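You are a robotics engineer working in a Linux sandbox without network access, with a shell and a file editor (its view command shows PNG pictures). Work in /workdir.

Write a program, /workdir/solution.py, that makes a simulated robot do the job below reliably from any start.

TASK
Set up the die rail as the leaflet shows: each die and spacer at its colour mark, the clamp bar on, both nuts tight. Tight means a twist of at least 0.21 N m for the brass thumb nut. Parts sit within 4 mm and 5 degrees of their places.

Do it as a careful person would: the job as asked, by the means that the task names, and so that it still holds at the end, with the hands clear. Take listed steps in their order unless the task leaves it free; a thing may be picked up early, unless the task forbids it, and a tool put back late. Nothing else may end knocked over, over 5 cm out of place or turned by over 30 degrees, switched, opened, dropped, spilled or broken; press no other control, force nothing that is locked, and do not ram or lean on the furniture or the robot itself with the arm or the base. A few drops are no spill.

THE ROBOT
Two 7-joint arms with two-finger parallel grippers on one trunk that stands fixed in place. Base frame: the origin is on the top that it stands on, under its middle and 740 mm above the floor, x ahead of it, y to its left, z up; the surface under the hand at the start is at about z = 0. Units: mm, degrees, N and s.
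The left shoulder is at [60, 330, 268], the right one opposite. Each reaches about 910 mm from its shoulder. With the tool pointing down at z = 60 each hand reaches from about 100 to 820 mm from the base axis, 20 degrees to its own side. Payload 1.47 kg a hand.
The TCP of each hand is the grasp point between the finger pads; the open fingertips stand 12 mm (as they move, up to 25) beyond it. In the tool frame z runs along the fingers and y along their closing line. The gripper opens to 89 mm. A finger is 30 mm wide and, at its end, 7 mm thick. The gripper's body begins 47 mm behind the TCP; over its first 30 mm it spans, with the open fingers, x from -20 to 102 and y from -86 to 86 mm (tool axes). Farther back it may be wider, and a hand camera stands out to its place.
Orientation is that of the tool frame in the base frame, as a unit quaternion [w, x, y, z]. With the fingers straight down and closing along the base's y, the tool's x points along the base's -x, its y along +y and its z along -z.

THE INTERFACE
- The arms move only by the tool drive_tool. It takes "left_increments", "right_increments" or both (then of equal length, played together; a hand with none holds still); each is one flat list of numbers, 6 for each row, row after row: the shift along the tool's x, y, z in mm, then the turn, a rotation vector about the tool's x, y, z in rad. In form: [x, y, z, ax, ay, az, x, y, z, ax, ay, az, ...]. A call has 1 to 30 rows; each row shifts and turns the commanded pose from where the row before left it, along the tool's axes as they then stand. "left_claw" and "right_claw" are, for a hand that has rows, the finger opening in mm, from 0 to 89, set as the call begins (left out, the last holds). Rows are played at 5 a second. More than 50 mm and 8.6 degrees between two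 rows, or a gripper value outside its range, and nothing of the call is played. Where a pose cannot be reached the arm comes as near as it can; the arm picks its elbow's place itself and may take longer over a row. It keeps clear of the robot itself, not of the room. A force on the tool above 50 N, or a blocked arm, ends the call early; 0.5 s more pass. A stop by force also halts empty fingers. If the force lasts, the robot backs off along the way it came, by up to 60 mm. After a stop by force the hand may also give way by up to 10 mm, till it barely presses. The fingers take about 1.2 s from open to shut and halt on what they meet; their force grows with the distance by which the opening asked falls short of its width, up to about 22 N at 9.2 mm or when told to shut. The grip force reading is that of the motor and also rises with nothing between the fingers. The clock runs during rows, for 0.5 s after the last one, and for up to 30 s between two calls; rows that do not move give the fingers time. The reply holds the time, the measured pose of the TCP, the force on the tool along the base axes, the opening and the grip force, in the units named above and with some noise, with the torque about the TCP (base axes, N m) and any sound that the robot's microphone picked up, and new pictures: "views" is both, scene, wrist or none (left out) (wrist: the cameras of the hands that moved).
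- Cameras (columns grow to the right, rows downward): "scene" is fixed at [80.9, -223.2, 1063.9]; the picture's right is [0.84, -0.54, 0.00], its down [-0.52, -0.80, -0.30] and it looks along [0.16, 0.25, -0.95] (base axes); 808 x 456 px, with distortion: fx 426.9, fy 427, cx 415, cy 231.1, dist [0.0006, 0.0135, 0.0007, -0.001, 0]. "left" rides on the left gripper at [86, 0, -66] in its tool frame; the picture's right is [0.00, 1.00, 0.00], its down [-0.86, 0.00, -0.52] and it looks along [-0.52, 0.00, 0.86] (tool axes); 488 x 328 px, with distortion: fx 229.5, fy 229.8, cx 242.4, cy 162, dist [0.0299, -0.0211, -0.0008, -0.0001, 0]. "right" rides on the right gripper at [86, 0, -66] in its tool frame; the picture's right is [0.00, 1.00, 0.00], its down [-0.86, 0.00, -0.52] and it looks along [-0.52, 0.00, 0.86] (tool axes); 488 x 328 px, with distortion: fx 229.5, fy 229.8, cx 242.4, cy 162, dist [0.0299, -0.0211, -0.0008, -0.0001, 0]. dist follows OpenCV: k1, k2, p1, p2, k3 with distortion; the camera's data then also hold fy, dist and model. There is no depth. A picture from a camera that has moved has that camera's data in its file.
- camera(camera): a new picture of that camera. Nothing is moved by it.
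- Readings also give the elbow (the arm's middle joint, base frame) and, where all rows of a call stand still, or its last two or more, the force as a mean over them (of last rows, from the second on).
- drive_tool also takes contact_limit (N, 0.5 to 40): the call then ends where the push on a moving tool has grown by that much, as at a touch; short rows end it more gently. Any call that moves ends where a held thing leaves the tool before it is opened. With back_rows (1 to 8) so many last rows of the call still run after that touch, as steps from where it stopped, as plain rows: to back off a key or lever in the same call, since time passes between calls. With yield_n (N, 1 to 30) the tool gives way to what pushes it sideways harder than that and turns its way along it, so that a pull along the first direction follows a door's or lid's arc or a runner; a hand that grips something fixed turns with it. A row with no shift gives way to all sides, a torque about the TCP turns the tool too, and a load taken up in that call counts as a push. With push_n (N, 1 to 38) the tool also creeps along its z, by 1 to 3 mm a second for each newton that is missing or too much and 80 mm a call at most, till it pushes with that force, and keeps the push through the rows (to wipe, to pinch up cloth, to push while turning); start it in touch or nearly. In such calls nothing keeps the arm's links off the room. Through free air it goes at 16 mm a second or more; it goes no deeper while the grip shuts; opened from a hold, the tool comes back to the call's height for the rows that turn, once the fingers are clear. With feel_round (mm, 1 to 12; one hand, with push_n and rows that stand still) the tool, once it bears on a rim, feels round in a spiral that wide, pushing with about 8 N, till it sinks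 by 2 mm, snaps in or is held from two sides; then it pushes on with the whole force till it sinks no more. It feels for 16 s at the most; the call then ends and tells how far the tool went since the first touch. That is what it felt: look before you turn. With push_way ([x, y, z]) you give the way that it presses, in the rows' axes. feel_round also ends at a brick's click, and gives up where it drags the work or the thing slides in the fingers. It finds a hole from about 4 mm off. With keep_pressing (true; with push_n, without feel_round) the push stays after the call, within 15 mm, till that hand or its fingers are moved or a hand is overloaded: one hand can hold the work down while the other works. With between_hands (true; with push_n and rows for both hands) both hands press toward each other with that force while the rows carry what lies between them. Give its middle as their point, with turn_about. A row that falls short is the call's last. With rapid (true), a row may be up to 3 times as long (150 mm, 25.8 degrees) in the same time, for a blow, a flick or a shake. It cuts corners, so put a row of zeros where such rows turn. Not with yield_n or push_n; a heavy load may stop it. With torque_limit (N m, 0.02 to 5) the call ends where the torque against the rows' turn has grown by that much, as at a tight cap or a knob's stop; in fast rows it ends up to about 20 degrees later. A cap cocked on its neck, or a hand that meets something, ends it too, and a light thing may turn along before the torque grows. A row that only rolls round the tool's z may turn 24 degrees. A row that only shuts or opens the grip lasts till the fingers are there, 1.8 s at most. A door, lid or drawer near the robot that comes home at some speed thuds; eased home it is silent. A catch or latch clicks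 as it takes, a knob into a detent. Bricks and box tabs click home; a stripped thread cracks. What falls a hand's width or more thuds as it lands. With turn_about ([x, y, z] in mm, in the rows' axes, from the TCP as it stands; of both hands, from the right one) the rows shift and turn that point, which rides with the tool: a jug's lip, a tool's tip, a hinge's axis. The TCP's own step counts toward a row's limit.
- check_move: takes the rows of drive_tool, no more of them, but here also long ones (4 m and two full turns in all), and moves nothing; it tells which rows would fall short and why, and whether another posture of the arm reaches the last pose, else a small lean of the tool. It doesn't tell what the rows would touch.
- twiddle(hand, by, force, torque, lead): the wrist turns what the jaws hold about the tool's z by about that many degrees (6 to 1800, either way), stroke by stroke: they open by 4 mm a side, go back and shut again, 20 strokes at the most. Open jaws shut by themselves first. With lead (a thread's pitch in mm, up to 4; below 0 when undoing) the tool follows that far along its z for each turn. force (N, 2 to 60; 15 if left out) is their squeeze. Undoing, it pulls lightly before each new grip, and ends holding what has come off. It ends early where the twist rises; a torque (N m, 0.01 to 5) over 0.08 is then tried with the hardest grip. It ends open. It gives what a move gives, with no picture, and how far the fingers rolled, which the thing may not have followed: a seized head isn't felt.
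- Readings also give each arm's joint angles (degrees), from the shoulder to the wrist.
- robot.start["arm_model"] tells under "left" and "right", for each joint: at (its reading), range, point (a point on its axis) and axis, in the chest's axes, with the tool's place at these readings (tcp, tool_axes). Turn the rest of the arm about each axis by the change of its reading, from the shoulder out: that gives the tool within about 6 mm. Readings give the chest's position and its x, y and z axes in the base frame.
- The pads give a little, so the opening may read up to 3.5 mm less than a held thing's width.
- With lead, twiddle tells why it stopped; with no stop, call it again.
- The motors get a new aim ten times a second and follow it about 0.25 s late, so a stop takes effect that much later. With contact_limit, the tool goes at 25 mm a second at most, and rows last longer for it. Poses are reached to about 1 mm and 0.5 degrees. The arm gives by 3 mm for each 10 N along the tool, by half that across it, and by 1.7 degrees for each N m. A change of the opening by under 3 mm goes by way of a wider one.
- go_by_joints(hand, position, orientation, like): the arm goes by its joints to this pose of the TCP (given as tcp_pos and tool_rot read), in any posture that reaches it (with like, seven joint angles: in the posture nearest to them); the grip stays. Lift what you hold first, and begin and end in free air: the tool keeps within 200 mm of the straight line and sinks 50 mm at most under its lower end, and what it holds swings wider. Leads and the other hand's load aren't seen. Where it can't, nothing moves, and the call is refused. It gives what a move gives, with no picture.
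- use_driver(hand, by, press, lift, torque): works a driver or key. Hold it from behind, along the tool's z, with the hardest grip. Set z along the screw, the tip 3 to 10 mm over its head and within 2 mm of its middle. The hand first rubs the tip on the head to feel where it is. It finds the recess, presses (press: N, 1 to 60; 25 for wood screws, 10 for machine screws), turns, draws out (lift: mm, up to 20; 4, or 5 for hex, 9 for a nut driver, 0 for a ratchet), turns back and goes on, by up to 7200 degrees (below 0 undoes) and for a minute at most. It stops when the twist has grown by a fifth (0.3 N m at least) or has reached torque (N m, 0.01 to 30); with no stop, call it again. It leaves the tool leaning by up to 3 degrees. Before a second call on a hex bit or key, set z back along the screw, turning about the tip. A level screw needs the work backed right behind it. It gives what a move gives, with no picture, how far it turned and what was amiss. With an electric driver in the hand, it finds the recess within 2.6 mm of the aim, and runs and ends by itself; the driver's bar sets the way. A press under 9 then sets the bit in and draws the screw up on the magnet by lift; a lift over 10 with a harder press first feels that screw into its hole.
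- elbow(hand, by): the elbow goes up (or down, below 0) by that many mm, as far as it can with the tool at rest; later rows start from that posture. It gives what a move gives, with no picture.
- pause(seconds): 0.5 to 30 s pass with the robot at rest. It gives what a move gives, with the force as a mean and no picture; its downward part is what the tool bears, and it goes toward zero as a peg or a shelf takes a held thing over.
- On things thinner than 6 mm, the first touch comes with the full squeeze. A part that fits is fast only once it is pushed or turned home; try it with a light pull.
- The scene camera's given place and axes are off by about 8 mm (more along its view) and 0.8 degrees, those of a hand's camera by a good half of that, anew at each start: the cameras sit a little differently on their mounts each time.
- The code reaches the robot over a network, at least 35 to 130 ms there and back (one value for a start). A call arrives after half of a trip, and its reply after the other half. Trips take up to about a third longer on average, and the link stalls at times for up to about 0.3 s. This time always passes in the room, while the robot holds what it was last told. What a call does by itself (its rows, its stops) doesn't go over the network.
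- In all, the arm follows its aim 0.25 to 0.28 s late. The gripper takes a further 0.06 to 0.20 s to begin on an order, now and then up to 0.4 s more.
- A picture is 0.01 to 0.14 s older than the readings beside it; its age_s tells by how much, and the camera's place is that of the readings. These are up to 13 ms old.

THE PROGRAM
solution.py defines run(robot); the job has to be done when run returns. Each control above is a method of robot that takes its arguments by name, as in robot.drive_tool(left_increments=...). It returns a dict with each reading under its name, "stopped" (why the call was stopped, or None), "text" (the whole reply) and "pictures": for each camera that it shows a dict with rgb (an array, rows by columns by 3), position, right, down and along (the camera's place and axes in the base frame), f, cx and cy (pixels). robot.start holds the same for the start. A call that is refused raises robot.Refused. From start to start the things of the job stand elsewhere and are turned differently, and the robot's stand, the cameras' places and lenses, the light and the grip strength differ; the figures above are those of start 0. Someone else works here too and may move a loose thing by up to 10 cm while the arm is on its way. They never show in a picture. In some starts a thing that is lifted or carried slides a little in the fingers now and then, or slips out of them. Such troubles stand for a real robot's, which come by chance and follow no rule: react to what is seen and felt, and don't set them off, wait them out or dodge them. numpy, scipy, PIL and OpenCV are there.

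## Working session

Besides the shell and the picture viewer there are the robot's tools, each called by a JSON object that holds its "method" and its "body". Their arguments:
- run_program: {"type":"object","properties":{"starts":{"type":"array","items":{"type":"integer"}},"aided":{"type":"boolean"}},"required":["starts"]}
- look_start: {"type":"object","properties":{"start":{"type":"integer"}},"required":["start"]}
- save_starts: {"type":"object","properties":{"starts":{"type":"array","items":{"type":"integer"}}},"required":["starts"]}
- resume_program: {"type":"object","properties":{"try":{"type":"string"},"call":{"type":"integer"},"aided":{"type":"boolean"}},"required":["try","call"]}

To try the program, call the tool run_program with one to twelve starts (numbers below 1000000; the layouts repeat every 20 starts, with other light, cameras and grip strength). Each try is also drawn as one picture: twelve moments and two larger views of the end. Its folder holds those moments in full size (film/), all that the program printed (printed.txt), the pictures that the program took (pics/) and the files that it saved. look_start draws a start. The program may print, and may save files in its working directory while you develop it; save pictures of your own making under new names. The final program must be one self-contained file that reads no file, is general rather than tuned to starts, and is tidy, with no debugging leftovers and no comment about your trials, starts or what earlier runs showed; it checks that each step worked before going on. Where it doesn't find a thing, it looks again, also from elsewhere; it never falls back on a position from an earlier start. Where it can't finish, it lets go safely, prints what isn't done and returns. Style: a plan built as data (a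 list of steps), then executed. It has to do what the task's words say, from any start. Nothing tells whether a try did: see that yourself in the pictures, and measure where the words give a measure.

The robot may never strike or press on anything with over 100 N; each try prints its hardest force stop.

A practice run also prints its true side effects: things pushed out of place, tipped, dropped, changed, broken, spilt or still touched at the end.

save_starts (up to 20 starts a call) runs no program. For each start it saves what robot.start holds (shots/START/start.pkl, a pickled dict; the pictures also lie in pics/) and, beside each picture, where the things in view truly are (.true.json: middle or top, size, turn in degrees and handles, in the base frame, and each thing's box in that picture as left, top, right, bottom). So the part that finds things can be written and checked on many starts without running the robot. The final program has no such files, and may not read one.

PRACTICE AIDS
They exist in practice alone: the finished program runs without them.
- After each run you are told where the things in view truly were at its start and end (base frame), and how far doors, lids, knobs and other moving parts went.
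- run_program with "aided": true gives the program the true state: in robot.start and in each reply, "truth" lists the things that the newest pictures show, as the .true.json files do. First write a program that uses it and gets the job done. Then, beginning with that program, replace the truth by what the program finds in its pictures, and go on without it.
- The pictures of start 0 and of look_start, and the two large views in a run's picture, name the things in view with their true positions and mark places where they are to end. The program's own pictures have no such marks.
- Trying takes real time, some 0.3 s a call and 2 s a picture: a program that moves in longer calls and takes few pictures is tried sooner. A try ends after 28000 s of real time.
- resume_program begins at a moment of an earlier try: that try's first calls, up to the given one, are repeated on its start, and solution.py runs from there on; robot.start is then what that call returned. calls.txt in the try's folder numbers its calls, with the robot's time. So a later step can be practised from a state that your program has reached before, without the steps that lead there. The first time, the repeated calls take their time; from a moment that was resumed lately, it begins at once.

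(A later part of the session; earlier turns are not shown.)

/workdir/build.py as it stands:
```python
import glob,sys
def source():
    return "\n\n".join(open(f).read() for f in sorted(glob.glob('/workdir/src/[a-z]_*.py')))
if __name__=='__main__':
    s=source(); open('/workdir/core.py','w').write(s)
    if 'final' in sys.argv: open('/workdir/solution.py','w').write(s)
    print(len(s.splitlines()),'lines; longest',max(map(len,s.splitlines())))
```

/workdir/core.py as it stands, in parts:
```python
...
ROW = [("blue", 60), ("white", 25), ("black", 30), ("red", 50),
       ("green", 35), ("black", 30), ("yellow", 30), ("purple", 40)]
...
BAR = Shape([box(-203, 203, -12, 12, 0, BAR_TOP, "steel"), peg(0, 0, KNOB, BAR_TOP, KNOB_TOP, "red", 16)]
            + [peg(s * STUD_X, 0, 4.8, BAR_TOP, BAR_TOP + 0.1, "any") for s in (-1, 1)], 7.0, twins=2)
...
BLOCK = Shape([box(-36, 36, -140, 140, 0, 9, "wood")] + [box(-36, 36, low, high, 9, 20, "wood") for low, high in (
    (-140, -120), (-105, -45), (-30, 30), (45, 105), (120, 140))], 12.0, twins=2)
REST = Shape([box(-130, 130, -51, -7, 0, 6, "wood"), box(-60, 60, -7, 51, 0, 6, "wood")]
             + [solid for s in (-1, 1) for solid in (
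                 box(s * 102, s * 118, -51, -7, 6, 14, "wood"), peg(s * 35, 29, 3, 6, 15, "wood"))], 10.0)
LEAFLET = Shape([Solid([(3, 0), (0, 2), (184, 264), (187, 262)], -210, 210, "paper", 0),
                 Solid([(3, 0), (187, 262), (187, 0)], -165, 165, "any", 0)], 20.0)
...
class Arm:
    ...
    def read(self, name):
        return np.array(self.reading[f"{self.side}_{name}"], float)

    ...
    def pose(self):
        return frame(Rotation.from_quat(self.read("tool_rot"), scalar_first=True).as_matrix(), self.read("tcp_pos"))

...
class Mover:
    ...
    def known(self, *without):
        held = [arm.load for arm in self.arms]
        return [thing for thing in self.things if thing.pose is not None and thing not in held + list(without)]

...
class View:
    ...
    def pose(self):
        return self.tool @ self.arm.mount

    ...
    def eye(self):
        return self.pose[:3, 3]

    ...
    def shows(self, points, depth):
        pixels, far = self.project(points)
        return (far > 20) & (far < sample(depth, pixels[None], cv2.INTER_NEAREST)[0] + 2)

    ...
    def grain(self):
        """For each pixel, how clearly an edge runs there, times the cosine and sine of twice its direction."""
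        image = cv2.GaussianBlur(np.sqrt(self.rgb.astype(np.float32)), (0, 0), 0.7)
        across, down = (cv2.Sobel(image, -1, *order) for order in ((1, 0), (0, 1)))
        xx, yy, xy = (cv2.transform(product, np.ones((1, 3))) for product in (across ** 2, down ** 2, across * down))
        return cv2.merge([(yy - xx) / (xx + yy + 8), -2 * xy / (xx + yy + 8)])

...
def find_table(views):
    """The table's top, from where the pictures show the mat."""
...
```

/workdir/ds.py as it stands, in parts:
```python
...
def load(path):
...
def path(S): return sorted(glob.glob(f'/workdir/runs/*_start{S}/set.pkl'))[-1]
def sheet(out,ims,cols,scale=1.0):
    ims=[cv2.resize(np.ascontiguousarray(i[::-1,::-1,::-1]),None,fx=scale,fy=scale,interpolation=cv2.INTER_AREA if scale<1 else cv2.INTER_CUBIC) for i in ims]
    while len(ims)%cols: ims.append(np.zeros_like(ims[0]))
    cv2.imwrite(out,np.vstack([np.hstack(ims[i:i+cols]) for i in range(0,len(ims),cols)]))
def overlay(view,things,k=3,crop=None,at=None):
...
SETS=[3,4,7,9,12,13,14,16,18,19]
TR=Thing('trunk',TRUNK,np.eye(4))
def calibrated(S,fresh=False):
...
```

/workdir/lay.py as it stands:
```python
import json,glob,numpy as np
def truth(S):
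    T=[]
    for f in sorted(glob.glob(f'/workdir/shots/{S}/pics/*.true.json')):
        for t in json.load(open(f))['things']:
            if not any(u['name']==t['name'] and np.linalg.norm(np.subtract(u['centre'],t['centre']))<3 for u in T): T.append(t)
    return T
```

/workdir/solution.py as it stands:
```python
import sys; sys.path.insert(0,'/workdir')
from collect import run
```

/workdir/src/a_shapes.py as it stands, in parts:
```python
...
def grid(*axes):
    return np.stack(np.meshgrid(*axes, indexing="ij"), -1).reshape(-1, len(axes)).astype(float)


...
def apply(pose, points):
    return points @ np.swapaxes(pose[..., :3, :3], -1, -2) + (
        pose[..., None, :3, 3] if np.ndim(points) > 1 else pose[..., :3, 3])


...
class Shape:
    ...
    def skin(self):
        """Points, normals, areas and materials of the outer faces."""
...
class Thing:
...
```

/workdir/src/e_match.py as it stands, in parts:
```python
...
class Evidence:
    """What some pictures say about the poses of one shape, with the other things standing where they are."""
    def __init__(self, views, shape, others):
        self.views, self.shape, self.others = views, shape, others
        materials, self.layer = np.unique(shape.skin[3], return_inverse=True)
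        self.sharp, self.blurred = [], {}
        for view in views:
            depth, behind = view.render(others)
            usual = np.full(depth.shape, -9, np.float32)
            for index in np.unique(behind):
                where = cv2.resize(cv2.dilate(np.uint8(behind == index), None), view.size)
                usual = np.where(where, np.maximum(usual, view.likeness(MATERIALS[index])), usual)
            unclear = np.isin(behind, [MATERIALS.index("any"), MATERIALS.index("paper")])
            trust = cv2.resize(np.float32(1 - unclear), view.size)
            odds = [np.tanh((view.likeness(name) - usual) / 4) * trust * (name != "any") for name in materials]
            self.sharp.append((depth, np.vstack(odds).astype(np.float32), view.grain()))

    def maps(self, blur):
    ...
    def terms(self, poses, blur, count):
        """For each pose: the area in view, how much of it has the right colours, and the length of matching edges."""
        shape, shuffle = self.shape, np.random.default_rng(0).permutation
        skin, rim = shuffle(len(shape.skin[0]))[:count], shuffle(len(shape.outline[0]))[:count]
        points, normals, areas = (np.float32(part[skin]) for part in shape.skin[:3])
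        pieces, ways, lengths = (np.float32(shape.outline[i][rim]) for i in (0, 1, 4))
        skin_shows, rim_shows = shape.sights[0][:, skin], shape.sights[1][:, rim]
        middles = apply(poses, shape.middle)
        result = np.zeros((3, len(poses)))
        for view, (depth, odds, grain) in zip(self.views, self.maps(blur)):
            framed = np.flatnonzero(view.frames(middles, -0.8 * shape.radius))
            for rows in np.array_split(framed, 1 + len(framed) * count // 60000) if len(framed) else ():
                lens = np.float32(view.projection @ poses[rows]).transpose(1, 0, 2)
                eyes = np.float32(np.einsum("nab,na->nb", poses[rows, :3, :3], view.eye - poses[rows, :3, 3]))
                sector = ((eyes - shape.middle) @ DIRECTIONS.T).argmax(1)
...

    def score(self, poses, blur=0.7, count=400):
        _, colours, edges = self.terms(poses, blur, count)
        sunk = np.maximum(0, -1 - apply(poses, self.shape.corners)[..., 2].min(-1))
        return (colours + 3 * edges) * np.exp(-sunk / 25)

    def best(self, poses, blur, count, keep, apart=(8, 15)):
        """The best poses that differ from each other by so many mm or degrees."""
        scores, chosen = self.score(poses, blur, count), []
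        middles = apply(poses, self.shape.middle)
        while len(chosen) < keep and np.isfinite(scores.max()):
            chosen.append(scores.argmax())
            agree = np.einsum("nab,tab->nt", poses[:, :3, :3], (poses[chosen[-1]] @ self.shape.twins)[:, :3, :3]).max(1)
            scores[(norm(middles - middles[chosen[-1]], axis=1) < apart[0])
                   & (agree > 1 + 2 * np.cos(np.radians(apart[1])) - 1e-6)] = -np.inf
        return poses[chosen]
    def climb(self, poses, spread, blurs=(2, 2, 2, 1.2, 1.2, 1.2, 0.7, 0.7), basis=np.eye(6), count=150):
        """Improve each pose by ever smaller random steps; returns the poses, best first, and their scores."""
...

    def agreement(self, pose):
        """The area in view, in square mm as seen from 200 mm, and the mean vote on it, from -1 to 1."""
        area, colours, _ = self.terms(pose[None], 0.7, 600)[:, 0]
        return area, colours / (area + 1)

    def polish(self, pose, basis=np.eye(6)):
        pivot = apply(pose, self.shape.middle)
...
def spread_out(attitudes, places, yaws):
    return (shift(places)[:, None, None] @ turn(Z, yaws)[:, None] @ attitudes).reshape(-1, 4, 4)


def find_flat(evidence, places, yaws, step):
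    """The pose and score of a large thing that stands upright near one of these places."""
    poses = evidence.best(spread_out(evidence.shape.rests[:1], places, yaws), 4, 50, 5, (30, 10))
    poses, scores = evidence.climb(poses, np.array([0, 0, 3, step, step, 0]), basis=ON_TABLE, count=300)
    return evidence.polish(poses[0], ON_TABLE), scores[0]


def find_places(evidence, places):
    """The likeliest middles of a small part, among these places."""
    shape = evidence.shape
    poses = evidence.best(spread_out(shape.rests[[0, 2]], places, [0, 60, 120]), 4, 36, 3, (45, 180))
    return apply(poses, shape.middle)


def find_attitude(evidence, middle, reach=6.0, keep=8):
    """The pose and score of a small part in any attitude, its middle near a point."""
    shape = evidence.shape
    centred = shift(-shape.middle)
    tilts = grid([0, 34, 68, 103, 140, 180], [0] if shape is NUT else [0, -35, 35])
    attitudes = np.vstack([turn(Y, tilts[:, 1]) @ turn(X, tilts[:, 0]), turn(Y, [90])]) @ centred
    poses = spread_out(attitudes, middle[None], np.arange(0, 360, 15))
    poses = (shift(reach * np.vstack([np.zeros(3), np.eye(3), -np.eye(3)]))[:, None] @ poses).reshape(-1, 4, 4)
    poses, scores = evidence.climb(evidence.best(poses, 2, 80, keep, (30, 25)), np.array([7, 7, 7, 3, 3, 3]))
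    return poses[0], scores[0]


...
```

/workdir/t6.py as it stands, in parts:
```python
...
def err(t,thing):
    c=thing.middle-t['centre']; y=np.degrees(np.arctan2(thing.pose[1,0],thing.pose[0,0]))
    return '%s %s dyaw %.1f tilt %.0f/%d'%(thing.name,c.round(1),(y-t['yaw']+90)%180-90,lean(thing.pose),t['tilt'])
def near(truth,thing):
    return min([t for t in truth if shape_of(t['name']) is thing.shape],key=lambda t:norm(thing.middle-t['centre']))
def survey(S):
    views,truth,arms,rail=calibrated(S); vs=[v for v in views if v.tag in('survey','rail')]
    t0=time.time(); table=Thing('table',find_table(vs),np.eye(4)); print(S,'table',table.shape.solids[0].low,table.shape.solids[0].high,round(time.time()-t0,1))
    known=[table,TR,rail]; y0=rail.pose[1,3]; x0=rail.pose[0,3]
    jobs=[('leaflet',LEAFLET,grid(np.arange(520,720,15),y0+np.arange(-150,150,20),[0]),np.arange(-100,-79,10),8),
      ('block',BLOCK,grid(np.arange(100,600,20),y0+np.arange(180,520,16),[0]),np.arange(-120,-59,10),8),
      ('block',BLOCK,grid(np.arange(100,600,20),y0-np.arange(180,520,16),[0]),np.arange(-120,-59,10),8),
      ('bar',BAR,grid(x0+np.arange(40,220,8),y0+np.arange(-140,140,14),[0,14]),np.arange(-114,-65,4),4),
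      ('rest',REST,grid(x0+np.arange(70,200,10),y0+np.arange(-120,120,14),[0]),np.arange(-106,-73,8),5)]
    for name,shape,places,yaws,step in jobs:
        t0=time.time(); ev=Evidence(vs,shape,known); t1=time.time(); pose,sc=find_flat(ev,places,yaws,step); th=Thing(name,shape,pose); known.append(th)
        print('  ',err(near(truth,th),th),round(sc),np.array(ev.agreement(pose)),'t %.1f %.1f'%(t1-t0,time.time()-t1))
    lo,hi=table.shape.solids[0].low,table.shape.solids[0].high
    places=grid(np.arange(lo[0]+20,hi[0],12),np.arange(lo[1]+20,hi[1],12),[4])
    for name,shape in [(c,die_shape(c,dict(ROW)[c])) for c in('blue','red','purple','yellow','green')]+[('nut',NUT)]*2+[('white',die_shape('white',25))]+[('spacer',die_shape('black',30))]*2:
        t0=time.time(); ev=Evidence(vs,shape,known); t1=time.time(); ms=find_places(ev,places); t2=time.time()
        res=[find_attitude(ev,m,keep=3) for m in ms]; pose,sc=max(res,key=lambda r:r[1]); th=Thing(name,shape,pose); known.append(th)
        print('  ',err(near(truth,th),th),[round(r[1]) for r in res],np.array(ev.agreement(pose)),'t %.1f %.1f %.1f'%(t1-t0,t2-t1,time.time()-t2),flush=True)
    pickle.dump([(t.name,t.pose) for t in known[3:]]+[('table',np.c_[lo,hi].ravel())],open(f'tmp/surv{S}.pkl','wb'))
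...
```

View /workdir/start0/pics/000_scene.png

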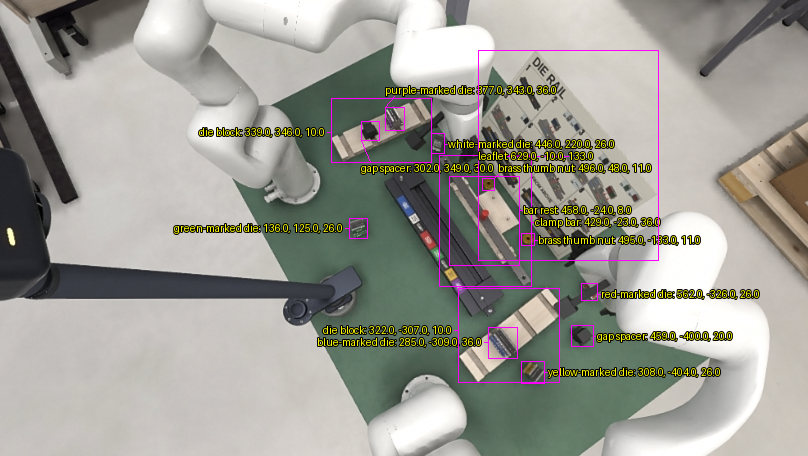

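```bash
cd /workdir && python3 - <<'E'
import re
p='src/e_match.py'; s=open(p).read()
s=s.replace('''        points, normals, areas = (np.float32(part[skin]) for part in shape.skin[:3])
''','''        points, normals, areas = (np.float32(part[skin]) for part in shape.skin[:3])
        areas *= np.where(np.isin(shape.skin[3][skin], list(dict(ROW))), 2.5, 1)
''')
s=s.replace('''    def score(self, poses, blur=0.7, count=400):
        _, colours, edges = self.terms(poses, blur, count)
        sunk = np.maximum(0, -1 - apply(poses, self.shape.corners)[..., 2].min(-1))
        return (colours + 3 * edges) * np.exp(-sunk / 25)

    def best(self, poses, blur, count, keep, apart=(8, 15)):
        """The best poses that differ from each other by so many mm or degrees."""
        scores, chosen = self.score(poses, blur, count), []
''','''    def score(self, poses, blur=0.7, count=400):
        _, colours, edges = self.terms(poses, blur, count)
        sunk = np.maximum(0, -1 - apply(poses, self.shape.corners)[..., 2].min(-1))
        return (colours + 3 * edges) * np.exp(-sunk / 25)

    def agreement(self, poses, blur=0.7, count=600):
        """The mean vote on what shows of the shape, from -1 to 1; near 0 if little of it shows."""
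        area, colours, _ = self.terms(poses, blur, count)
        return colours / (area + 0.03 * self.shape.skin[2].sum())

    def best(self, poses, scores, keep, apart):
        """The best poses that differ from each other by so many mm or degrees."""
        chosen = []
''')
s=s.replace('''    def agreement(self, pose):
        """The area in view, in square mm as seen from 200 mm, and the mean vote on it, from -1 to 1."""
        area, colours, _ = self.terms(pose[None], 0.7, 600)[:, 0]
        return area, colours / (area + 1)

''','')
s=s.replace('''    poses = evidence.best(spread_out(evidence.shape.rests[:1], places, yaws), 4, 50, 5, (30, 10))
''','''    poses = spread_out(evidence.shape.rests[:1], places, yaws)
    poses = evidence.best(poses, evidence.score(poses, 4, 50), 5, (30, 10))
''')
s=s.replace('''    poses = evidence.best(spread_out(shape.rests[[0, 2]], places, [0, 60, 120]), 4, 36, 3, (45, 180))
    return apply(poses, shape.middle)
''','''    poses = spread_out(shape.rests[[0, 2]], places, [0, 60, 120])
    return apply(evidence.best(poses, evidence.agreement(poses, 2, 36), 3, (45, 180)), shape.middle)
''')
s=s.replace('''    poses, scores = evidence.climb(evidence.best(poses, 2, 80, keep, (30, 25)), np.array([7, 7, 7, 3, 3, 3]))
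''','''    poses = evidence.best(poses, evidence.score(poses, 2, 80), keep, (30, 25))
    poses, scores = evidence.climb(poses, np.array([7, 7, 7, 3, 3, 3]))
''')
open(p,'w').write(s)
p='t6.py'; s=open(p).read()
s=s.replace("np.array(ev.agreement(pose)),'t %.1f %.1f'%(t1-t0,time.time()-t1)","ev.agreement(pose[None]),'t %.1f %.1f'%(t1-t0,time.time()-t1)")
s=s.replace("pose,sc=max(res,key=lambda r:r[1]);","ag=ev.agreement(np.array([r[0] for r in res])); pose=res[ag.argmax()][0];")
s=s.replace("np.array(ev.agreement(pose)),'t %.1f %.1f %.1f'","ag,'t %.1f %.1f %.1f'")
open(p,'w').write(s)
E
python3 build.py; export OMP_NUM_THREADS=1 OPENBLAS_NUM_THREADS=1
(python3 t6.py 4 3 7 9 12 > tmp/a.txt 2>&1 &  python3 t6.py 19 13 14 16 18 > tmp/b.txt 2>&1; wait); cat tmp/a.txt tmp/b.txt | sed 's/ t [0-9. ]*$//' | grep -v -e block -e rest
```

```text
1023 lines; longest 120
4 table [ -85. -705. -200.] [725. 485.  -8.] 0.4
   leaflet [-2. -8. -1.] dyaw 0.2 tilt 0/0 49937 [0.54]
   bar [-0.2  0.2 -0.5] dyaw 0.0 tilt 0/0 69059 [0.9]
   blue [-0.5  0.3  2. ] dyaw -1.9 tilt 7/0 [12082, 298, 2171] [0.63 0.21 0.29]
   red [-21.1   6.7  -0.5] dyaw -14.6 tilt 101/103 [2726, 415, 1276] [0.5  0.16 0.3 ]
   purple [ 1.5 -1.   0.7] dyaw -2.6 tilt 35/36 [304, 442, 7237] [0.16 0.1  0.55]
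   yellow [ 0.9 -0.1  1.1] dyaw 0.1 tilt 1/0 [15916, 1492, 305] [0.74 0.35 0.37]
   green [0.1 0.1 0.4] dyaw -0.9 tilt 0/0 [3473, 367, 1461] [0.44 0.12 0.31]
   nut [-0.   0.5  0.3] dyaw 14.7 tilt 2/0 [2484, 3876, 129] [0.69 0.73 0.14]
   nut [-0.1  0.7  0.2] dyaw 21.6 tilt 4/0 [2484, 129, 204] [0.69 0.14 0.08]
   white [-3.7  4.8  5.5] dyaw -16.1 tilt 105/90 [2361, 716, 1791] [0.7  0.6  0.56]
   spacer [-0.2 -0.4  0.7] dyaw -1.2 tilt 7/0 [3774, 2909, 464] [0.76 0.47 0.27]
   spacer [1.9 1.4 1.2] dyaw 88.5 tilt 15/34 [2909, 464, 31] [ 0.47  0.27 -0.  ]
3 table [ -85. -505. -200.] [725. 685.  -8.] 0.2
   leaflet [-130.5  -11.7   -1. ] dyaw -8.3 tilt 0/0 47532 [0.14]
   bar [ 0.  -0.8 -0.5] dyaw 0.5 tilt 0/0 50002 [0.74]
   blue [333.2 528.7  -8.5] dyaw -87.8 tilt 6/0 [586, 1054, 964] [0.36 0.39 0.29]
   red [-0.6 -1.7  0.6] dyaw 1.7 tilt 3/0 [615, 3253, 438] [0.4  0.65 0.31]
   purple [-0.8 -0.4  4. ] dyaw 1.8 tilt 1/0 [428, 1352, 500] [0.4  0.59 0.39]
   yellow [ 1.2 -0.7  0.7] dyaw 0.1 tilt 2/0 [394, 13153, 459] [0.52 0.66 0.43]
   green [ 15.  138.3   1.2] dyaw -59.2 tilt 5/60 [455, 1165, 492] [0.44 0.44 0.44]
   nut [ 215.  -138.6    0.4] dyaw 25.6 tilt 9/0 [112, 91, 77] [0.26 0.25 0.19]
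   nut [ 151.5 -136.6   -1.1] dyaw -69.7 tilt 13/0 [91, 77, 59] [0.25 0.19 0.09]
   white [  86.8 -582.     9. ] dyaw 31.3 tilt 75/0 [631, 458, 683] [0.66 0.56 0.62]
   spacer [ 1.4 -1.2  1.2] dyaw 2.9 tilt 11/34 [2938, 4120, 300] [0.73 0.31 0.24]
   spacer [ -12.4 -140.3    4.9] dyaw 51.0 tilt 138/0 [4120, 300, 54] [0.31 0.24 0.18]
7 table [ -75. -605. -200.] [725. 585.  -8.] 0.2
   leaflet [-4.7 -1.8 -1. ] dyaw -0.8 tilt 0/0 52441 [0.54]
   bar [-0.2 -0.  -0.5] dyaw 0.0 tilt 0/0 66033 [0.89]
   blue [ 3.4 -3.9  4.1] dyaw 12.1 tilt 104/93 [9363, 211, 249] [0.55 0.23 0.18]
   red [ 1.9 -2.1  5.7] dyaw 4.6 tilt 157/0 [452, 10947, 2358] [0.05 0.66 0.18]
   purple [ 251.5 -543.5  -15.9] dyaw 88.0 tilt 90/0 [306, 297, 150] [0.33 0.17 0.15]
   yellow [1.  0.5 1.6] dyaw -0.6 tilt 1/0 [4185, 3572, 1262] [0.6  0.47 0.32]
   green [ 1.  -1.1  0.2] dyaw 0.9 tilt 1/0 [14296, 3163, 1465] [0.6  0.36 0.31]
   nut [1.4 1.5 1. ] dyaw -45.4 tilt 21/0 [2510, 3077, 71] [ 0.7   0.68 -0.02]
   nut [4.3 1.2 2.7] dyaw 45.8 tilt 56/0 [3088, 71, 391] [ 0.68 -0.02  0.04]
   white [-0.7 -0.6  1.3] dyaw 0.7 tilt 2/0 [5231, 284, 3321] [0.82 0.43 0.39]
   spacer [ 0.3 -0.7  5.1] dyaw -55.3 tilt 37/90 [9187, 1601, 437] [0.69 0.44 0.07]
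   spacer [ 2.1  1.2 -7.8] dyaw 6.3 tilt 167/0 [1601, 437, 120] [ 0.44  0.07 -0.  ]
9 table [-125. -755. -200.] [675. 435.  -8.] 0.2
   leaflet [-18.6  -4.1  -1. ] dyaw -5.8 tilt 0/0 67327 [0.57]
   bar [-0.6 -0.1 -0.5] dyaw -0.2 tilt 0/0 64686 [0.84]
   blue [-1.3 -8.9 -2.3] dyaw 6.9 tilt 5/0 [1106, 1056, 3528] [0.33 0.33 0.47]
   red [-1.   0.3  2.9] dyaw 0.1 tilt 2/0 [1066, 3471, 1030] [0.36 0.66 0.45]
   purple [-0.2 -0.8  0.3] dyaw -1.3 tilt 2/0 [743, 7494, 789] [0.43 0.6  0.41]
   yellow [ 0.9 -0.4  1.1] dyaw -2.2 tilt 2/0 [617, 607, 1549] [0.56 0.41 0.58]
   green [525.8 -31.3  -5.1] dyaw 52.6 tilt 111/0 [650, 616, 575] [0.31 0.35 0.42]
   nut [-0.5 -0.1 -0.1] dyaw 70.6 tilt 3/0 [3136, 3549, 100] [0.7  0.71 0.12]
   nut [-0.7 -0.6  0.3] dyaw 73.6 tilt 2/0 [3136, 100, 6] [0.7  0.12 0.05]
   white [-0.  -0.1 -0.3] dyaw -2.0 tilt 1/0 [754, 6909, 952] [0.61 0.76 0.58]
   spacer [0.2 0.7 1. ] dyaw 1.6 tilt 3/0 [1692, 2177, 1337] [0.74 0.58 0.09]
   spacer [-2.  -0.4 -9.5] dyaw 3.1 tilt 175/0 [2177, 1337, 10] [0.58 0.09 0.  ]
12 table [ -75. -505. -200.] [725. 685.  -8.] 0.3
   leaflet [-41.6  13.8  -1. ] dyaw -14.1 tilt 0/0 47463 [0.54]
   bar [-0.1 -0.4 -0.5] dyaw -0.0 tilt 0/0 57394 [0.89]
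   blue [ 0.5  1.  -0. ] dyaw 0.6 tilt 2/0 [217, 222, 3944] [0.11 0.19 0.52]
   red [-0.7  1.2  0.5] dyaw 3.4 tilt 3/0 [3119, 344, 5616] [0.64 0.27 0.29]
   purple [ 303.9 -440.4   -0.6] dyaw -89.3 tilt 92/34 [318, 209, 330] [0.23 0.25 0.33]
   yellow [-0.3 -0.1  0.3] dyaw -1.9 tilt 2/0 [987, 2140, 1979] [0.38 0.65 0.35]
   green [ 41.  248.9  -0.1] dyaw -58.1 tilt 3/0 [997, 1322, 2903] [0.35 0.21 0.26]
   nut [-2.   0.4  6.8] dyaw 80.6 tilt 112/0 [3460, 3159, 69] [0.7  0.65 0.15]
   nut [ 0.3 -0.1  0.2] dyaw -86.5 tilt 2/0 [3159, 69, 66] [0.65 0.15 0.13]
   white [-0.3 -0.4  1.1] dyaw -1.3 tilt 2/0 [2996, 4012, 332] [0.73 0.46 0.38]
   spacer [-0.2  0.8  2.3] dyaw 11.2 tilt 27/0 [11790, 5244, 1732] [0.76 0.44 0.1 ]
   spacer [ 161.1 -144.2    4.9] dyaw 38.4 tilt 128/0 [5244, 1732, 764] [0.44 0.1  0.3 ]
19 table [-125. -555. -200.] [675. 635.  -8.] 0.3
   leaflet [-0.6 -5.6 -1. ] dyaw -0.1 tilt 0/0 66681 [0.56]
   bar [-0.4 -0.2 -0.5] dyaw 0.0 tilt 0/0 66476 [0.9]
   blue [-0.   0.4  1.1] dyaw -0.5 tilt 35/34 [11127, 553, 1043] [0.62 0.38 0.15]
   red [-0.1  0.8  2.7] dyaw 0.9 tilt 4/0 [3238, 719, 4285] [0.67 0.3  0.32]
   purple [-1.  -0.4  0.1] dyaw -1.6 tilt 34/34 [594, 7213, 759] [0.3  0.66 0.26]
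   yellow [401.  349.5  -4.9] dyaw -1.2 tilt 103/0 [412, 568, 197] [0.3  0.45 0.31]
   green [ 265.5 -563.6   -0.5] dyaw -40.1 tilt 5/0 [941, 1087, 207] [0.28 0.29 0.25]
   nut [-0.1 -0.4 -0.1] dyaw -88.3 tilt 1/0 [4089, 3332, 100] [0.72 0.69 0.17]
   nut [-1.2  0.5  1.2] dyaw -20.2 tilt 8/0 [3332, 100, 2205] [0.69 0.17 0.31]
   white [-0.9 -0.5  2.7] dyaw -1.7 tilt 1/0 [348, 1672, 426] [0.46 0.75 0.37]
   spacer [ 0.5 -3.2  8.9] dyaw 0.5 tilt 46/90 [8316, 330, 5103] [0.63 0.16 0.14]
   spacer [ 2.1 -0.6 10.7] dyaw -10.7 tilt 125/0 [330, 5103, 265] [0.16 0.14 0.08]
13 table [ -75. -605. -200.] [725. 585.  -8.] 0.3
   leaflet [-4.4 -0.7 -1. ] dyaw -0.1 tilt 0/0 46106 [0.51]
   bar [-0.4 -0.2 -0.5] dyaw 0.4 tilt 0/0 69731 [0.89]
   blue [-0.7 -1.5  2.9] dyaw -3.7 tilt 7/0 [8564, 176, 1897] [0.57 0.13 0.21]
   red [-0.5 -0.2  0.7] dyaw -0.7 tilt 100/103 [3899, 1963, 611] [0.71 0.35 0.12]
   purple [ 0.2 -1.4  2. ] dyaw 2.1 tilt 5/0 [2587, 260, 124] [0.6  0.07 0.13]
   yellow [-0.7  0.4 -0.1] dyaw -1.7 tilt 1/0 [4141, 1218, 820] [0.57 0.38 0.32]
   green [ 0.8 -0.3  0.8] dyaw -0.4 tilt 2/0 [710, 1196, 12831] [0.24 0.36 0.49]
   nut [0.  0.2 0. ] dyaw 70.6 tilt 3/0 [4005, 2338, 46] [0.71 0.5  0.14]
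   nut [ 1.3 -0.1  5.5] dyaw 84.6 tilt 153/57 [2338, 46, 125] [0.5  0.14 0.06]
   white [ 0.1 -0.4  0.5] dyaw -0.0 tilt 3/0 [1244, 1254, 251] [0.5  0.59 0.39]
   spacer [ 0.5 -0.3  0.8] dyaw 0.5 tilt 1/0 [2813, 1484, 155] [0.8  0.41 0.  ]
   spacer [ 0.2  1.5 -7. ] dyaw -28.2 tilt 173/0 [1484, 155, 113] [ 0.41  0.   -0.  ]
14 table [-125. -555. -200.] [675. 635.  -8.] 0.2
   leaflet [-3.3  1.8 -1. ] dyaw 0.7 tilt 0/0 72085 [0.59]
   bar [-0.6 -0.2 -0.5] dyaw -0.5 tilt 0/0 64554 [0.89]
   blue [ 0.  -0.6  1.2] dyaw 1.2 tilt 2/0 [850, 4114, 375] [0.46 0.68 0.32]
   red [ 0.  -0.6 -0.6] dyaw 2.5 tilt 0/0 [747, 3575, 517] [0.17 0.63 0.28]
   purple [ 0.5 -0.2 -0. ] dyaw -0.6 tilt 36/34 [567, 2778, 625] [0.33 0.65 0.33]
   yellow [515.9 453.8  -2.3] dyaw -18.8 tilt 105/0 [2566, 1362, 494] [0.4  0.36 0.46]
   green [ 2.7 -1.3  2.2] dyaw -1.1 tilt 8/0 [952, 1583, 3814] [0.23 0.4  0.29]
   nut [ 0.  -0.2  0.1] dyaw -80.0 tilt 3/0 [3951, 3058, 510] [0.69 0.67 0.09]
   nut [0.  0.3 0.4] dyaw -19.2 tilt 3/0 [3058, 510, 66] [0.67 0.09 0.11]
   white [0.6 2.  0.7] dyaw -5.2 tilt 36/0 [401, 455, 1526] [0.56 0.47 0.66]
   spacer [-1.1 -0.1  0.5] dyaw -0.9 tilt 3/0 [10292, 13478, 6980] [0.77 0.84 0.64]
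   spacer [ 0.2 -6.3  3.3] dyaw -4.9 tilt 128/34 [10292, 6980, -5] [ 0.77  0.64 -0.03]
16 table [ -75. -505. -200.] [725. 685.  -8.] 0.3
   leaflet [-1.7 -6.8 -1. ] dyaw -0.6 tilt 0/0 48818 [0.56]
   bar [-1.   0.  -0.5] dyaw 0.3 tilt 0/0 66878 [0.9]
   blue [0.1 0.7 1.5] dyaw 0.7 tilt 1/0 [339, 4212, 3203] [0.24 0.54 0.23]
   red [-1.1  0.1  1.2] dyaw -1.7 tilt 35/34 [5809, 1383, 388] [0.64 0.3  0.26]
   purple [-1.  -2.2  0.9] dyaw 0.1 tilt 2/0 [2246, 414, 283] [0.63 0.24 0.21]
   yellow [ 0.1 -0.2  0.5] dyaw -1.5 tilt 1/0 [16858, 897, 926] [0.74 0.31 0.42]
   green [212.6 209.2   0.6] dyaw -80.5 tilt 5/0 [837, 2152, 843] [0.34 0.26 0.22]
   nut [-0.3 -0.8  4.7] dyaw -82.1 tilt 153/0 [2115, 1697, 91] [0.64 0.46 0.2 ]
   nut [ 0.5 -0.4  4. ] dyaw 43.4 tilt 162/57 [1697, 91, 58] [0.46 0.2  0.14]
   white [ 1.3  0.8 -0.2] dyaw 4.7 tilt 31/0 [342, 1434, 575] [0.52 0.61 0.56]
   spacer [-0.9 -0.7  0.4] dyaw -1.4 tilt 3/0 [8547, 43, 1143] [0.82 0.01 0.08]
   spacer [-225.7 -207.2   17.6] dyaw 50.1 tilt 143/0 [43, 1143, 165] [ 0.01  0.08 -0.01]
18 table [ -85. -505. -200.] [725. 685.  -8.] 0.3
   leaflet [-7.8 21.6 -1. ] dyaw 2.6 tilt 0/0 57344 [0.53]
   bar [-0.3  0.1 -0.5] dyaw 0.0 tilt 0/0 65871 [0.9]
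   blue [-0.2  0.1  0.6] dyaw 0.8 tilt 2/0 [20808, 1640, 857] [0.64 0.34 0.4 ]
   red [-0.5  0.2  1.8] dyaw 1.7 tilt 99/103 [988, 5051, 281] [0.52 0.67 0.27]
   purple [ 159.8 -489.9   -6.6] dyaw -78.3 tilt 79/0 [1068, 644, 243] [0.43 0.38 0.19]
   yellow [213.5 542.5  -4.2] dyaw -48.1 tilt 102/0 [2655, 3868, 1854] [0.46 0.35 0.32]
   green [ 0.2 -0.8  0.9] dyaw 0.3 tilt 2/0 [15864, 1520, 1785] [0.59 0.23 0.35]
   nut [ 0.3 -0.2 -0.1] dyaw 77.2 tilt 2/0 [2221, 3536, 88] [0.68 0.69 0.23]
   nut [-0.3 -0.5  0.7] dyaw 66.4 tilt 6/0 [2221, 88, 484] [0.68 0.23 0.29]
   white [-0.3  0.3  1.2] dyaw 1.0 tilt 2/0 [502, 3319, 3624] [0.62 0.79 0.51]
   spacer [-0.1  0.2  0.3] dyaw 0.1 tilt 1/0 [12728, 3794, 829] [0.86 0.34 0.15]
   spacer [-4.2 -9.9 11.4] dyaw -79.3 tilt 132/0 [3794, 829, 693] [0.34 0.15 0.08]
```

```bash
cd /workdir && cat > t7.py <<'E'
from ds import *
ims=[]
for S in (3,18,4):
    views,truth,arms,rail=calibrated(S); sv=pickle.load(open(f'tmp/surv{S}.pkl','rb'))
    print(S,[t for t in truth if t['name']=='leaflet'][0],sv[0][1][:3,3])
    vs=[v for v in views if v.tag=='survey']
    for i in (0,2,5): ims.append(overlay(vs[i],[Thing('l',LEAFLET,sv[0][1])],1))
sheet('view/a.png',ims,3)
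E
python3 t7.py
```

```text
3 {'name': 'leaflet', 'centre': [629.0, 90.0, 133.0], 'size': [420.0, 193.0, 265.0], 'yaw': -90.0, 'tilt': 0, 'foot_top_z': [0.0, 265.0]} [405.94  91.8    0.  ]
18 {'name': 'leaflet', 'centre': [623.0, 133.0, 133.0], 'size': [420.0, 193.0, 265.0], 'yaw': -91.0, 'tilt': 0, 'foot_top_z': [0.0, 265.0]} [521.73 152.06   0.  ]
4 {'name': 'leaflet', 'centre': [633.0, -107.0, 133.0], 'size': [420.0, 193.0, 265.0], 'yaw': -91.0, 'tilt': 0, 'foot_top_z': [0.0, 265.0]} [ 537.49 -113.64    0.  ]
```

View /workdir/view/a.png

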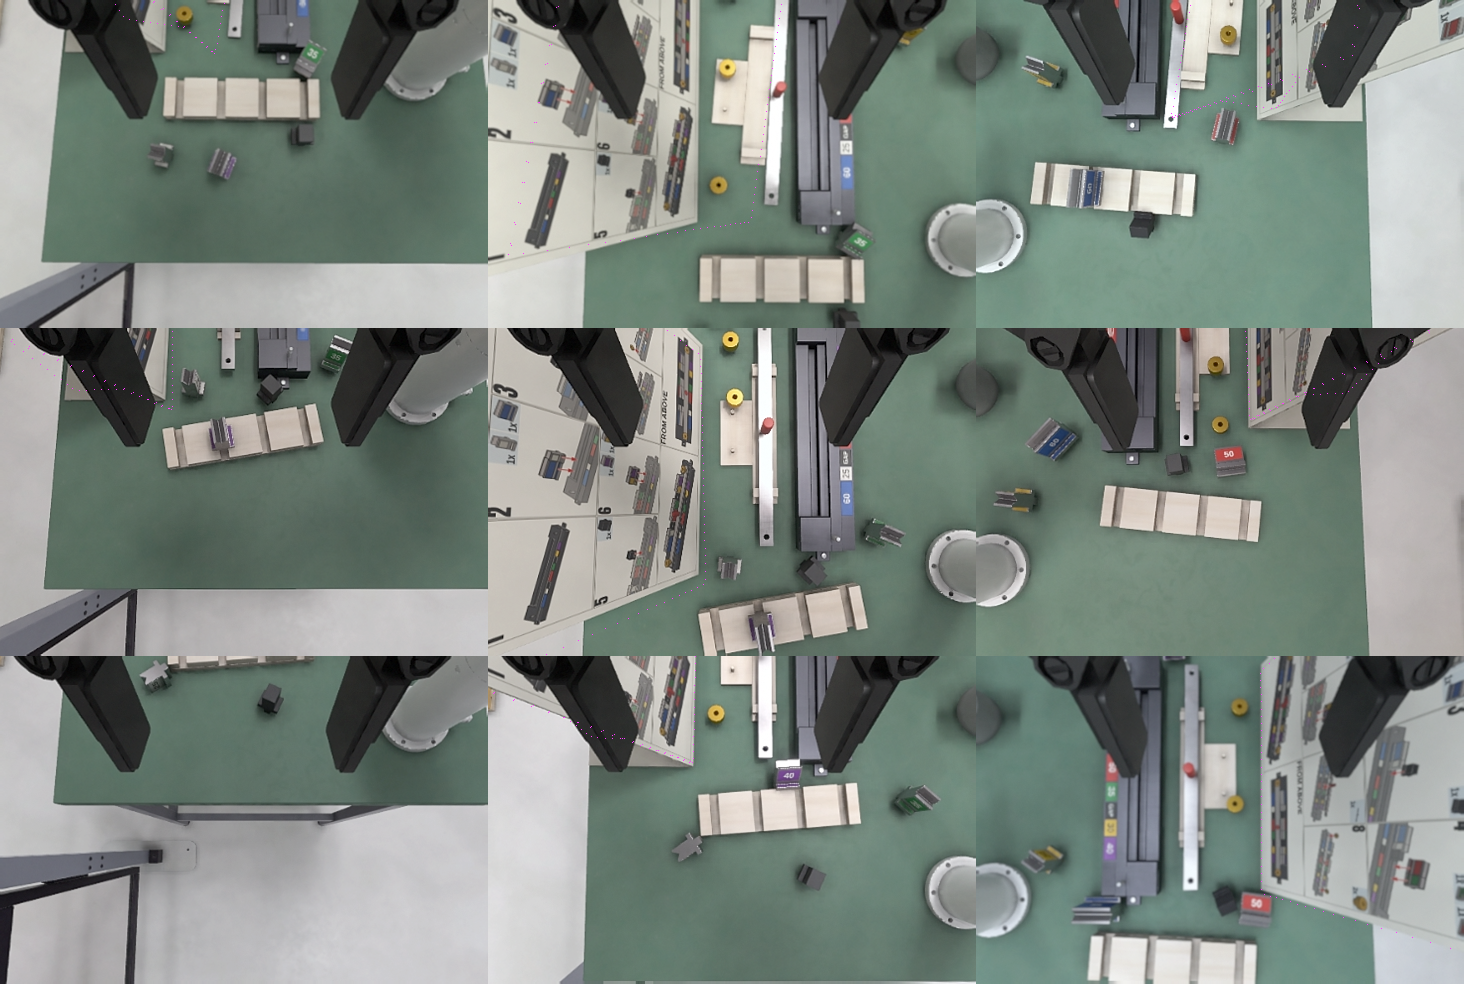

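```bash
cd /workdir && python3 - <<'E'
p='src/e_match.py'; s=open(p).read()
s=s.replace('''            self.sharp.append((depth, np.vstack(odds).astype(np.float32), view.grain()))
''','''            odds = [np.minimum(each, 3 * each) if name == "paper" else each for name, each in zip(materials, odds)]
            self.sharp.append((depth, np.vstack(odds).astype(np.float32), view.grain()))
''')
open(p,'w').write(s)
E
python3 build.py; cat > t7.py <<'E'
from t6 import *
for S in map(int,sys.argv[1:]):
    views,truth,arms,rail=calibrated(S); vs=[v for v in views if v.tag in('survey','rail')]
    table=Thing('table',find_table(vs),np.eye(4)); known=[table,TR,rail]; y0=rail.pose[1,3]; x0=rail.pose[0,3]
    jobs=[('bar',BAR,grid(x0+np.arange(40,220,8),y0+np.arange(-140,140,14),[0,14]),np.arange(-114,-65,4),4),
      ('rest',REST,grid(x0+np.arange(70,200,10),y0+np.arange(-120,120,14),[0]),np.arange(-106,-73,8),5),
      ('block',BLOCK,grid(np.arange(100,600,20),y0+np.arange(180,520,16),[0]),np.arange(-120,-59,10),8),
      ('block',BLOCK,grid(np.arange(100,600,20),y0-np.arange(180,520,16),[0]),np.arange(-120,-59,10),8),
    ('leaflet',LEAFLET,grid(np.arange(520,720,15),y0+np.arange(-150,150,20),[0]),np.arange(-100,-79,10),8),]
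    out=[]
    for name,shape,places,yaws,step in jobs:
        ev=Evidence(vs,shape,known); pose,sc=find_flat(ev,places,yaws,step); th=Thing(name,shape,pose); known.append(th)
        out.append(err(near(truth,th),th)[:-9]+str(ev.agreement(pose[None])))
    print(S,*out,sep=' | ')
E
export OMP_NUM_THREADS=1 OPENBLAS_NUM_THREADS=1
(python3 t7.py 4 3 7 9 12 > tmp/a.txt 2>&1 &  python3 t7.py 19 13 14 16 18 > tmp/b.txt 2>&1; wait); cat tmp/a.txt tmp/b.txt
python3 - <<'E'
import lay
for S in range(20):
    T=lay.truth(S); print(S,[(t['name'][:5],t['centre'][:2],t['yaw']) for t in T if t['name'] in('leaflet','die block','bar rest','clamp bar')])
E
```

```text
1024 lines; longest 120
4 | bar [-0.2  0.2 -0.5] dyaw 0.0[0.9] | rest [-0.3  0.1 -0.5] dyaw 0.0[0.9] | block [ 0.1 -0.   0. ] dyaw 0.4[0.88] | block [-0.  -0.2  0. ] dyaw -0.4[0.89] | leaflet [-0.7 -8.  -1. ] dyaw 0.1[0.54]
3 | bar [ 0.  -0.8 -0.5] dyaw 0.5[0.88] | rest [-0.4 -0.7 -0.5] dyaw -0.2[0.92] | block [-0.6 -0.5  0. ] dyaw -0.4[0.88] | block [-0.2 -0.9  0. ] dyaw 0.1[0.83] | leaflet [-2.9  0.5 -1. ] dyaw 0.6[0.55]
7 | bar [-0.2 -0.  -0.5] dyaw 0.0[0.89] | rest [-0.2 -0.6 -0.5] dyaw 0.0[0.83] | block [ 0.2 -0.1  0. ] dyaw -0.5[0.83] | block [-0.3 -0.5  0. ] dyaw 0.4[0.78] | leaflet [-3.2 -1.7 -1. ] dyaw -0.7[0.54]
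9 | bar [-0.6 -0.1 -0.5] dyaw -0.2[0.84] | rest [-0.5  0.3 -0.5] dyaw -0.2[0.86] | block [-0.7 -0.2  0. ] dyaw -0.0[0.85] | block [-0.4 -0.7  0. ] dyaw -0.1[0.82] | leaflet [-18.8   8.4  -1. ] dyaw -5.8[0.54]
12 | bar [-0.1 -0.4 -0.5] dyaw -0.0[0.89] | rest [-0.1 -0.5 -0.5] dyaw 0.0[0.88] | block [-0.  -0.1  0. ] dyaw -0.0[0.89] | block [-0.4  0.5  0. ] dyaw -0.0[0.85] | leaflet [-41.6  13.1  -1. ] dyaw -14.1[0.54]
19 | bar [-0.4 -0.2 -0.5] dyaw 0.0[0.9] | rest [-0.3 -0.3 -0.5] dyaw 0.1[0.88] | block [-0.2  0.1  0. ] dyaw 0.1[0.87] | block [-0.3 -0.9  0. ] dyaw 0.5[0.88] | leaflet [-0.6 -9.  -1. ] dyaw -0.1[0.56]
13 | bar [-0.4 -0.2 -0.5] dyaw 0.4[0.89] | rest [-0.6  0.4 -0.5] dyaw 0.4[0.8] | block [-0.4 -0.3  0. ] dyaw -0.3[0.88] | block [-0.   0.3  0. ] dyaw 0.1[0.83] | leaflet [-4.3 -0.7 -1. ] dyaw -0.1[0.51]
14 | bar [-0.6 -0.2 -0.5] dyaw -0.5[0.89] | rest [-0.6 -0.4 -0.5] dyaw -0.4[0.86] | block [-0.3  0.1  0. ] dyaw -0.2[0.85] | block [-0.1 -0.1  0. ] dyaw -0.0[0.88] | leaflet [-2.7  1.9 -1. ] dyaw 0.5[0.58]
16 | bar [-1.   0.  -0.5] dyaw 0.3[0.9] | rest [-0.1  0.1 -0.5] dyaw 0.3[0.9] | block [-0.5 -0.   0. ] dyaw 0.0[0.9] | block [-0.4 -0.9  0. ] dyaw 0.4[0.8] | leaflet [-1.2 -6.5 -1. ] dyaw -0.5[0.55]
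18 | bar [-0.3  0.1 -0.5] dyaw 0.0[0.9] | rest [-0.2 -0.  -0.5] dyaw 0.0[0.86] | block [-0.  -0.2  0. ] dyaw -0.4[0.83] | block [-0.5 -0.3  0. ] dyaw 0.4[0.9] | leaflet [-2.  10.7 -1. ] dyaw -0.2[0.58]
0 [('clamp', [429.0, -23.0], -92.0), ('bar r', [458.0, -24.0], -92.0), ('leafl', [629.0, -10.0], -90.0), ('die b', [322.0, -307.0], -86.0), ('die b', [339.0, 346.0], -94.0)]
1 [('clamp', [392.0, 80.0], -82.0), ('die b', [385.0, -265.0], -90.0), ('leafl', [622.0, 42.0], -91.0), ('die b', [385.0, 346.0], -90.0), ('bar r', [435.0, 55.0], -90.0)]
2 [('clamp', [419.0, 114.0], -93.0), ('die b', [378.0, -222.0], -88.0), ('die b', [334.0, 384.0], -90.0), ('leafl', [623.0, 57.0], -91.0), ('bar r', [448.0, 113.0], -93.0)]
3 [('clamp', [388.0, 67.0], 86.0), ('die b', [385.0, 396.0], -90.0), ('bar r', [453.0, 65.0], -94.0), ('die b', [282.0, -246.0], -94.0), ('leafl', [629.0, 90.0], -90.0)]
4 [('clamp', [410.0, -110.0], -90.0), ('die b', [386.0, 184.0], -86.0), ('bar r', [439.0, -110.0], -90.0), ('leafl', [633.0, -107.0], -91.0), ('die b', [380.0, -432.0], -93.0)]
5 [('clamp', [426.0, -38.0], -91.0), ('die b', [379.0, 283.0], -91.0), ('die b', [379.0, -342.0], -90.0), ('leafl', [629.0, -3.0], -90.0), ('bar r', [455.0, -38.0], -91.0)]
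6 [('clamp', [356.0, 30.0], -88.0), ('die b', [347.0, -254.0], -87.0), ('leafl', [580.0, 32.0], -88.0), ('bar r', [385.0, 31.0], -88.0), ('die b', [335.0, 345.0], -90.0)]
7 [('clamp', [419.0, -2.0], -93.0), ('leafl', [629.0, -10.0], -90.0), ('bar r', [448.0, -3.0], -93.0), ('die b', [426.0, -350.0], -85.0), ('die b', [294.0, 347.0], -94.0)]
8 [('clamp', [416.0, -14.0], -91.0), ('die b', [385.0, -365.0], -90.0), ('bar r', [445.0, -14.0], -91.0), ('leafl', [629.0, -60.0], -90.0), ('die b', [420.0, 275.0], -99.0)]
9 [('clamp', [349.0, -169.0], -91.0), ('leafl', [582.0, -127.0], -89.0), ('die b', [423.0, 160.0], -84.0), ('bar r', [378.0, -170.0], -91.0)]
10 [('clamp', [401.0, 40.0], 87.0), ('die b', [385.0, 295.0], -90.0), ('leafl', [609.0, 2.0], -90.0), ('bar r', [431.0, 9.0], -91.0), ('die b', [385.0, -315.0], -90.0)]
11 [('clamp', [410.0, -210.0], -90.0), ('die b', [385.0, 95.0], -90.0), ('leafl', [629.0, -210.0], -90.0), ('die b', [385.0, -515.0], -90.0), ('bar r', [439.0, -210.0], -90.0)]
12 [('clamp', [427.0, 113.0], -88.0), ('bar r', [456.0, 114.0], -88.0), ('die b', [385.0, -215.0], -90.0), ('die b', [385.0, 395.0], -90.0), ('leafl', [629.0, 90.0], -90.0)]
13 [('clamp', [407.0, 27.0], -95.0), ('die b', [368.0, 303.0], -89.0), ('bar r', [436.0, 24.0], -95.0), ('die b', [385.0, -315.0], -90.0), ('leafl', [636.0, -16.0], -91.0)]
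14 [('clamp', [363.0, 44.0], -88.0), ('die b', [335.0, 344.0], -90.0), ('leafl', [579.0, 40.0], -90.0), ('bar r', [392.0, 45.0], -88.0), ('die b', [335.0, -265.0], -90.0)]
15 [('clamp', [418.0, -56.0], -86.0), ('die b', [385.0, 295.0], -90.0), ('leafl', [631.0, -48.0], -90.0), ('bar r', [447.0, -54.0], -86.0), ('die b', [343.0, -362.0], -79.0)]
16 [('clamp', [409.0, 124.0], -96.0), ('die b', [385.0, 395.0], -90.0), ('leafl', [635.0, 72.0], -89.0), ('bar r', [437.0, 121.0], -96.0), ('die b', [329.0, -286.0], -73.0)]
17 [('clamp', [406.0, 88.0], -89.0), ('bar r', [435.0, 88.0], -89.0), ('die b', [385.0, 395.0], -90.0), ('die b', [385.0, -215.0], -90.0), ('leafl', [638.0, -17.0], -90.0)]
18 [('clamp', [410.0, 90.0], -90.0), ('die b', [400.0, -233.0], -97.0), ('bar r', [439.0, 90.0], -90.0), ('leafl', [623.0, 133.0], -91.0), ('die b', [383.0, 419.0], -80.0)]
19 [('clamp', [360.0, 40.0], -90.0), ('leafl', [586.0, 15.0], -90.0), ('die b', [335.0, -266.0], -90.0), ('bar r', [389.0, 40.0], -90.0), ('die b', [335.0, 345.0], -90.0)]
```

```bash
cd /workdir && cat > t8.py <<'E'
from ds import *
import rec,lay
for S in SETS:
    R=rec.load(path(S).replace('set.pkl','rec.pkl')); seen=[]
    T0=lay.truth(S); rep=set()
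    for i,(n,kw,r) in enumerate(R):
        if not isinstance(r,dict): continue
        for t in r.get('truth') or []:
            c=[u for u in T0 if u['name']==t['name']]
            d=min([norm(np.subtract(u['centre'],t['centre'])) for u in c],default=-1)
            k=(t['name'],tuple(np.round(np.array(t['centre'])/5)))
            if (d>4) and k not in rep: rep.add(k); print(S,i,r['t'],t['name'],t['centre'],t['yaw'],t['tilt'],'was',[(u['centre'],u['yaw']) for u in c])
E
python3 t8.py
```

```text
9 1 3.0 die block [212.0, -459.0, 10.0] -86.0 0 was [([423.0, 160.0, 10.0], -84.0)]
9 47 99.0 leaflet [600.0, -132.0, 133.0] -83.0 0 was [([582.0, -127.0, 133.0], -89.0)]
12 46 96.0 leaflet [643.0, 85.0, 133.0] -86.0 0 was [([629.0, 90.0, 133.0], -90.0)]
12 47 99.9 leaflet [670.0, 72.0, 133.0] -76.0 0 was [([629.0, 90.0, 133.0], -90.0)]
```

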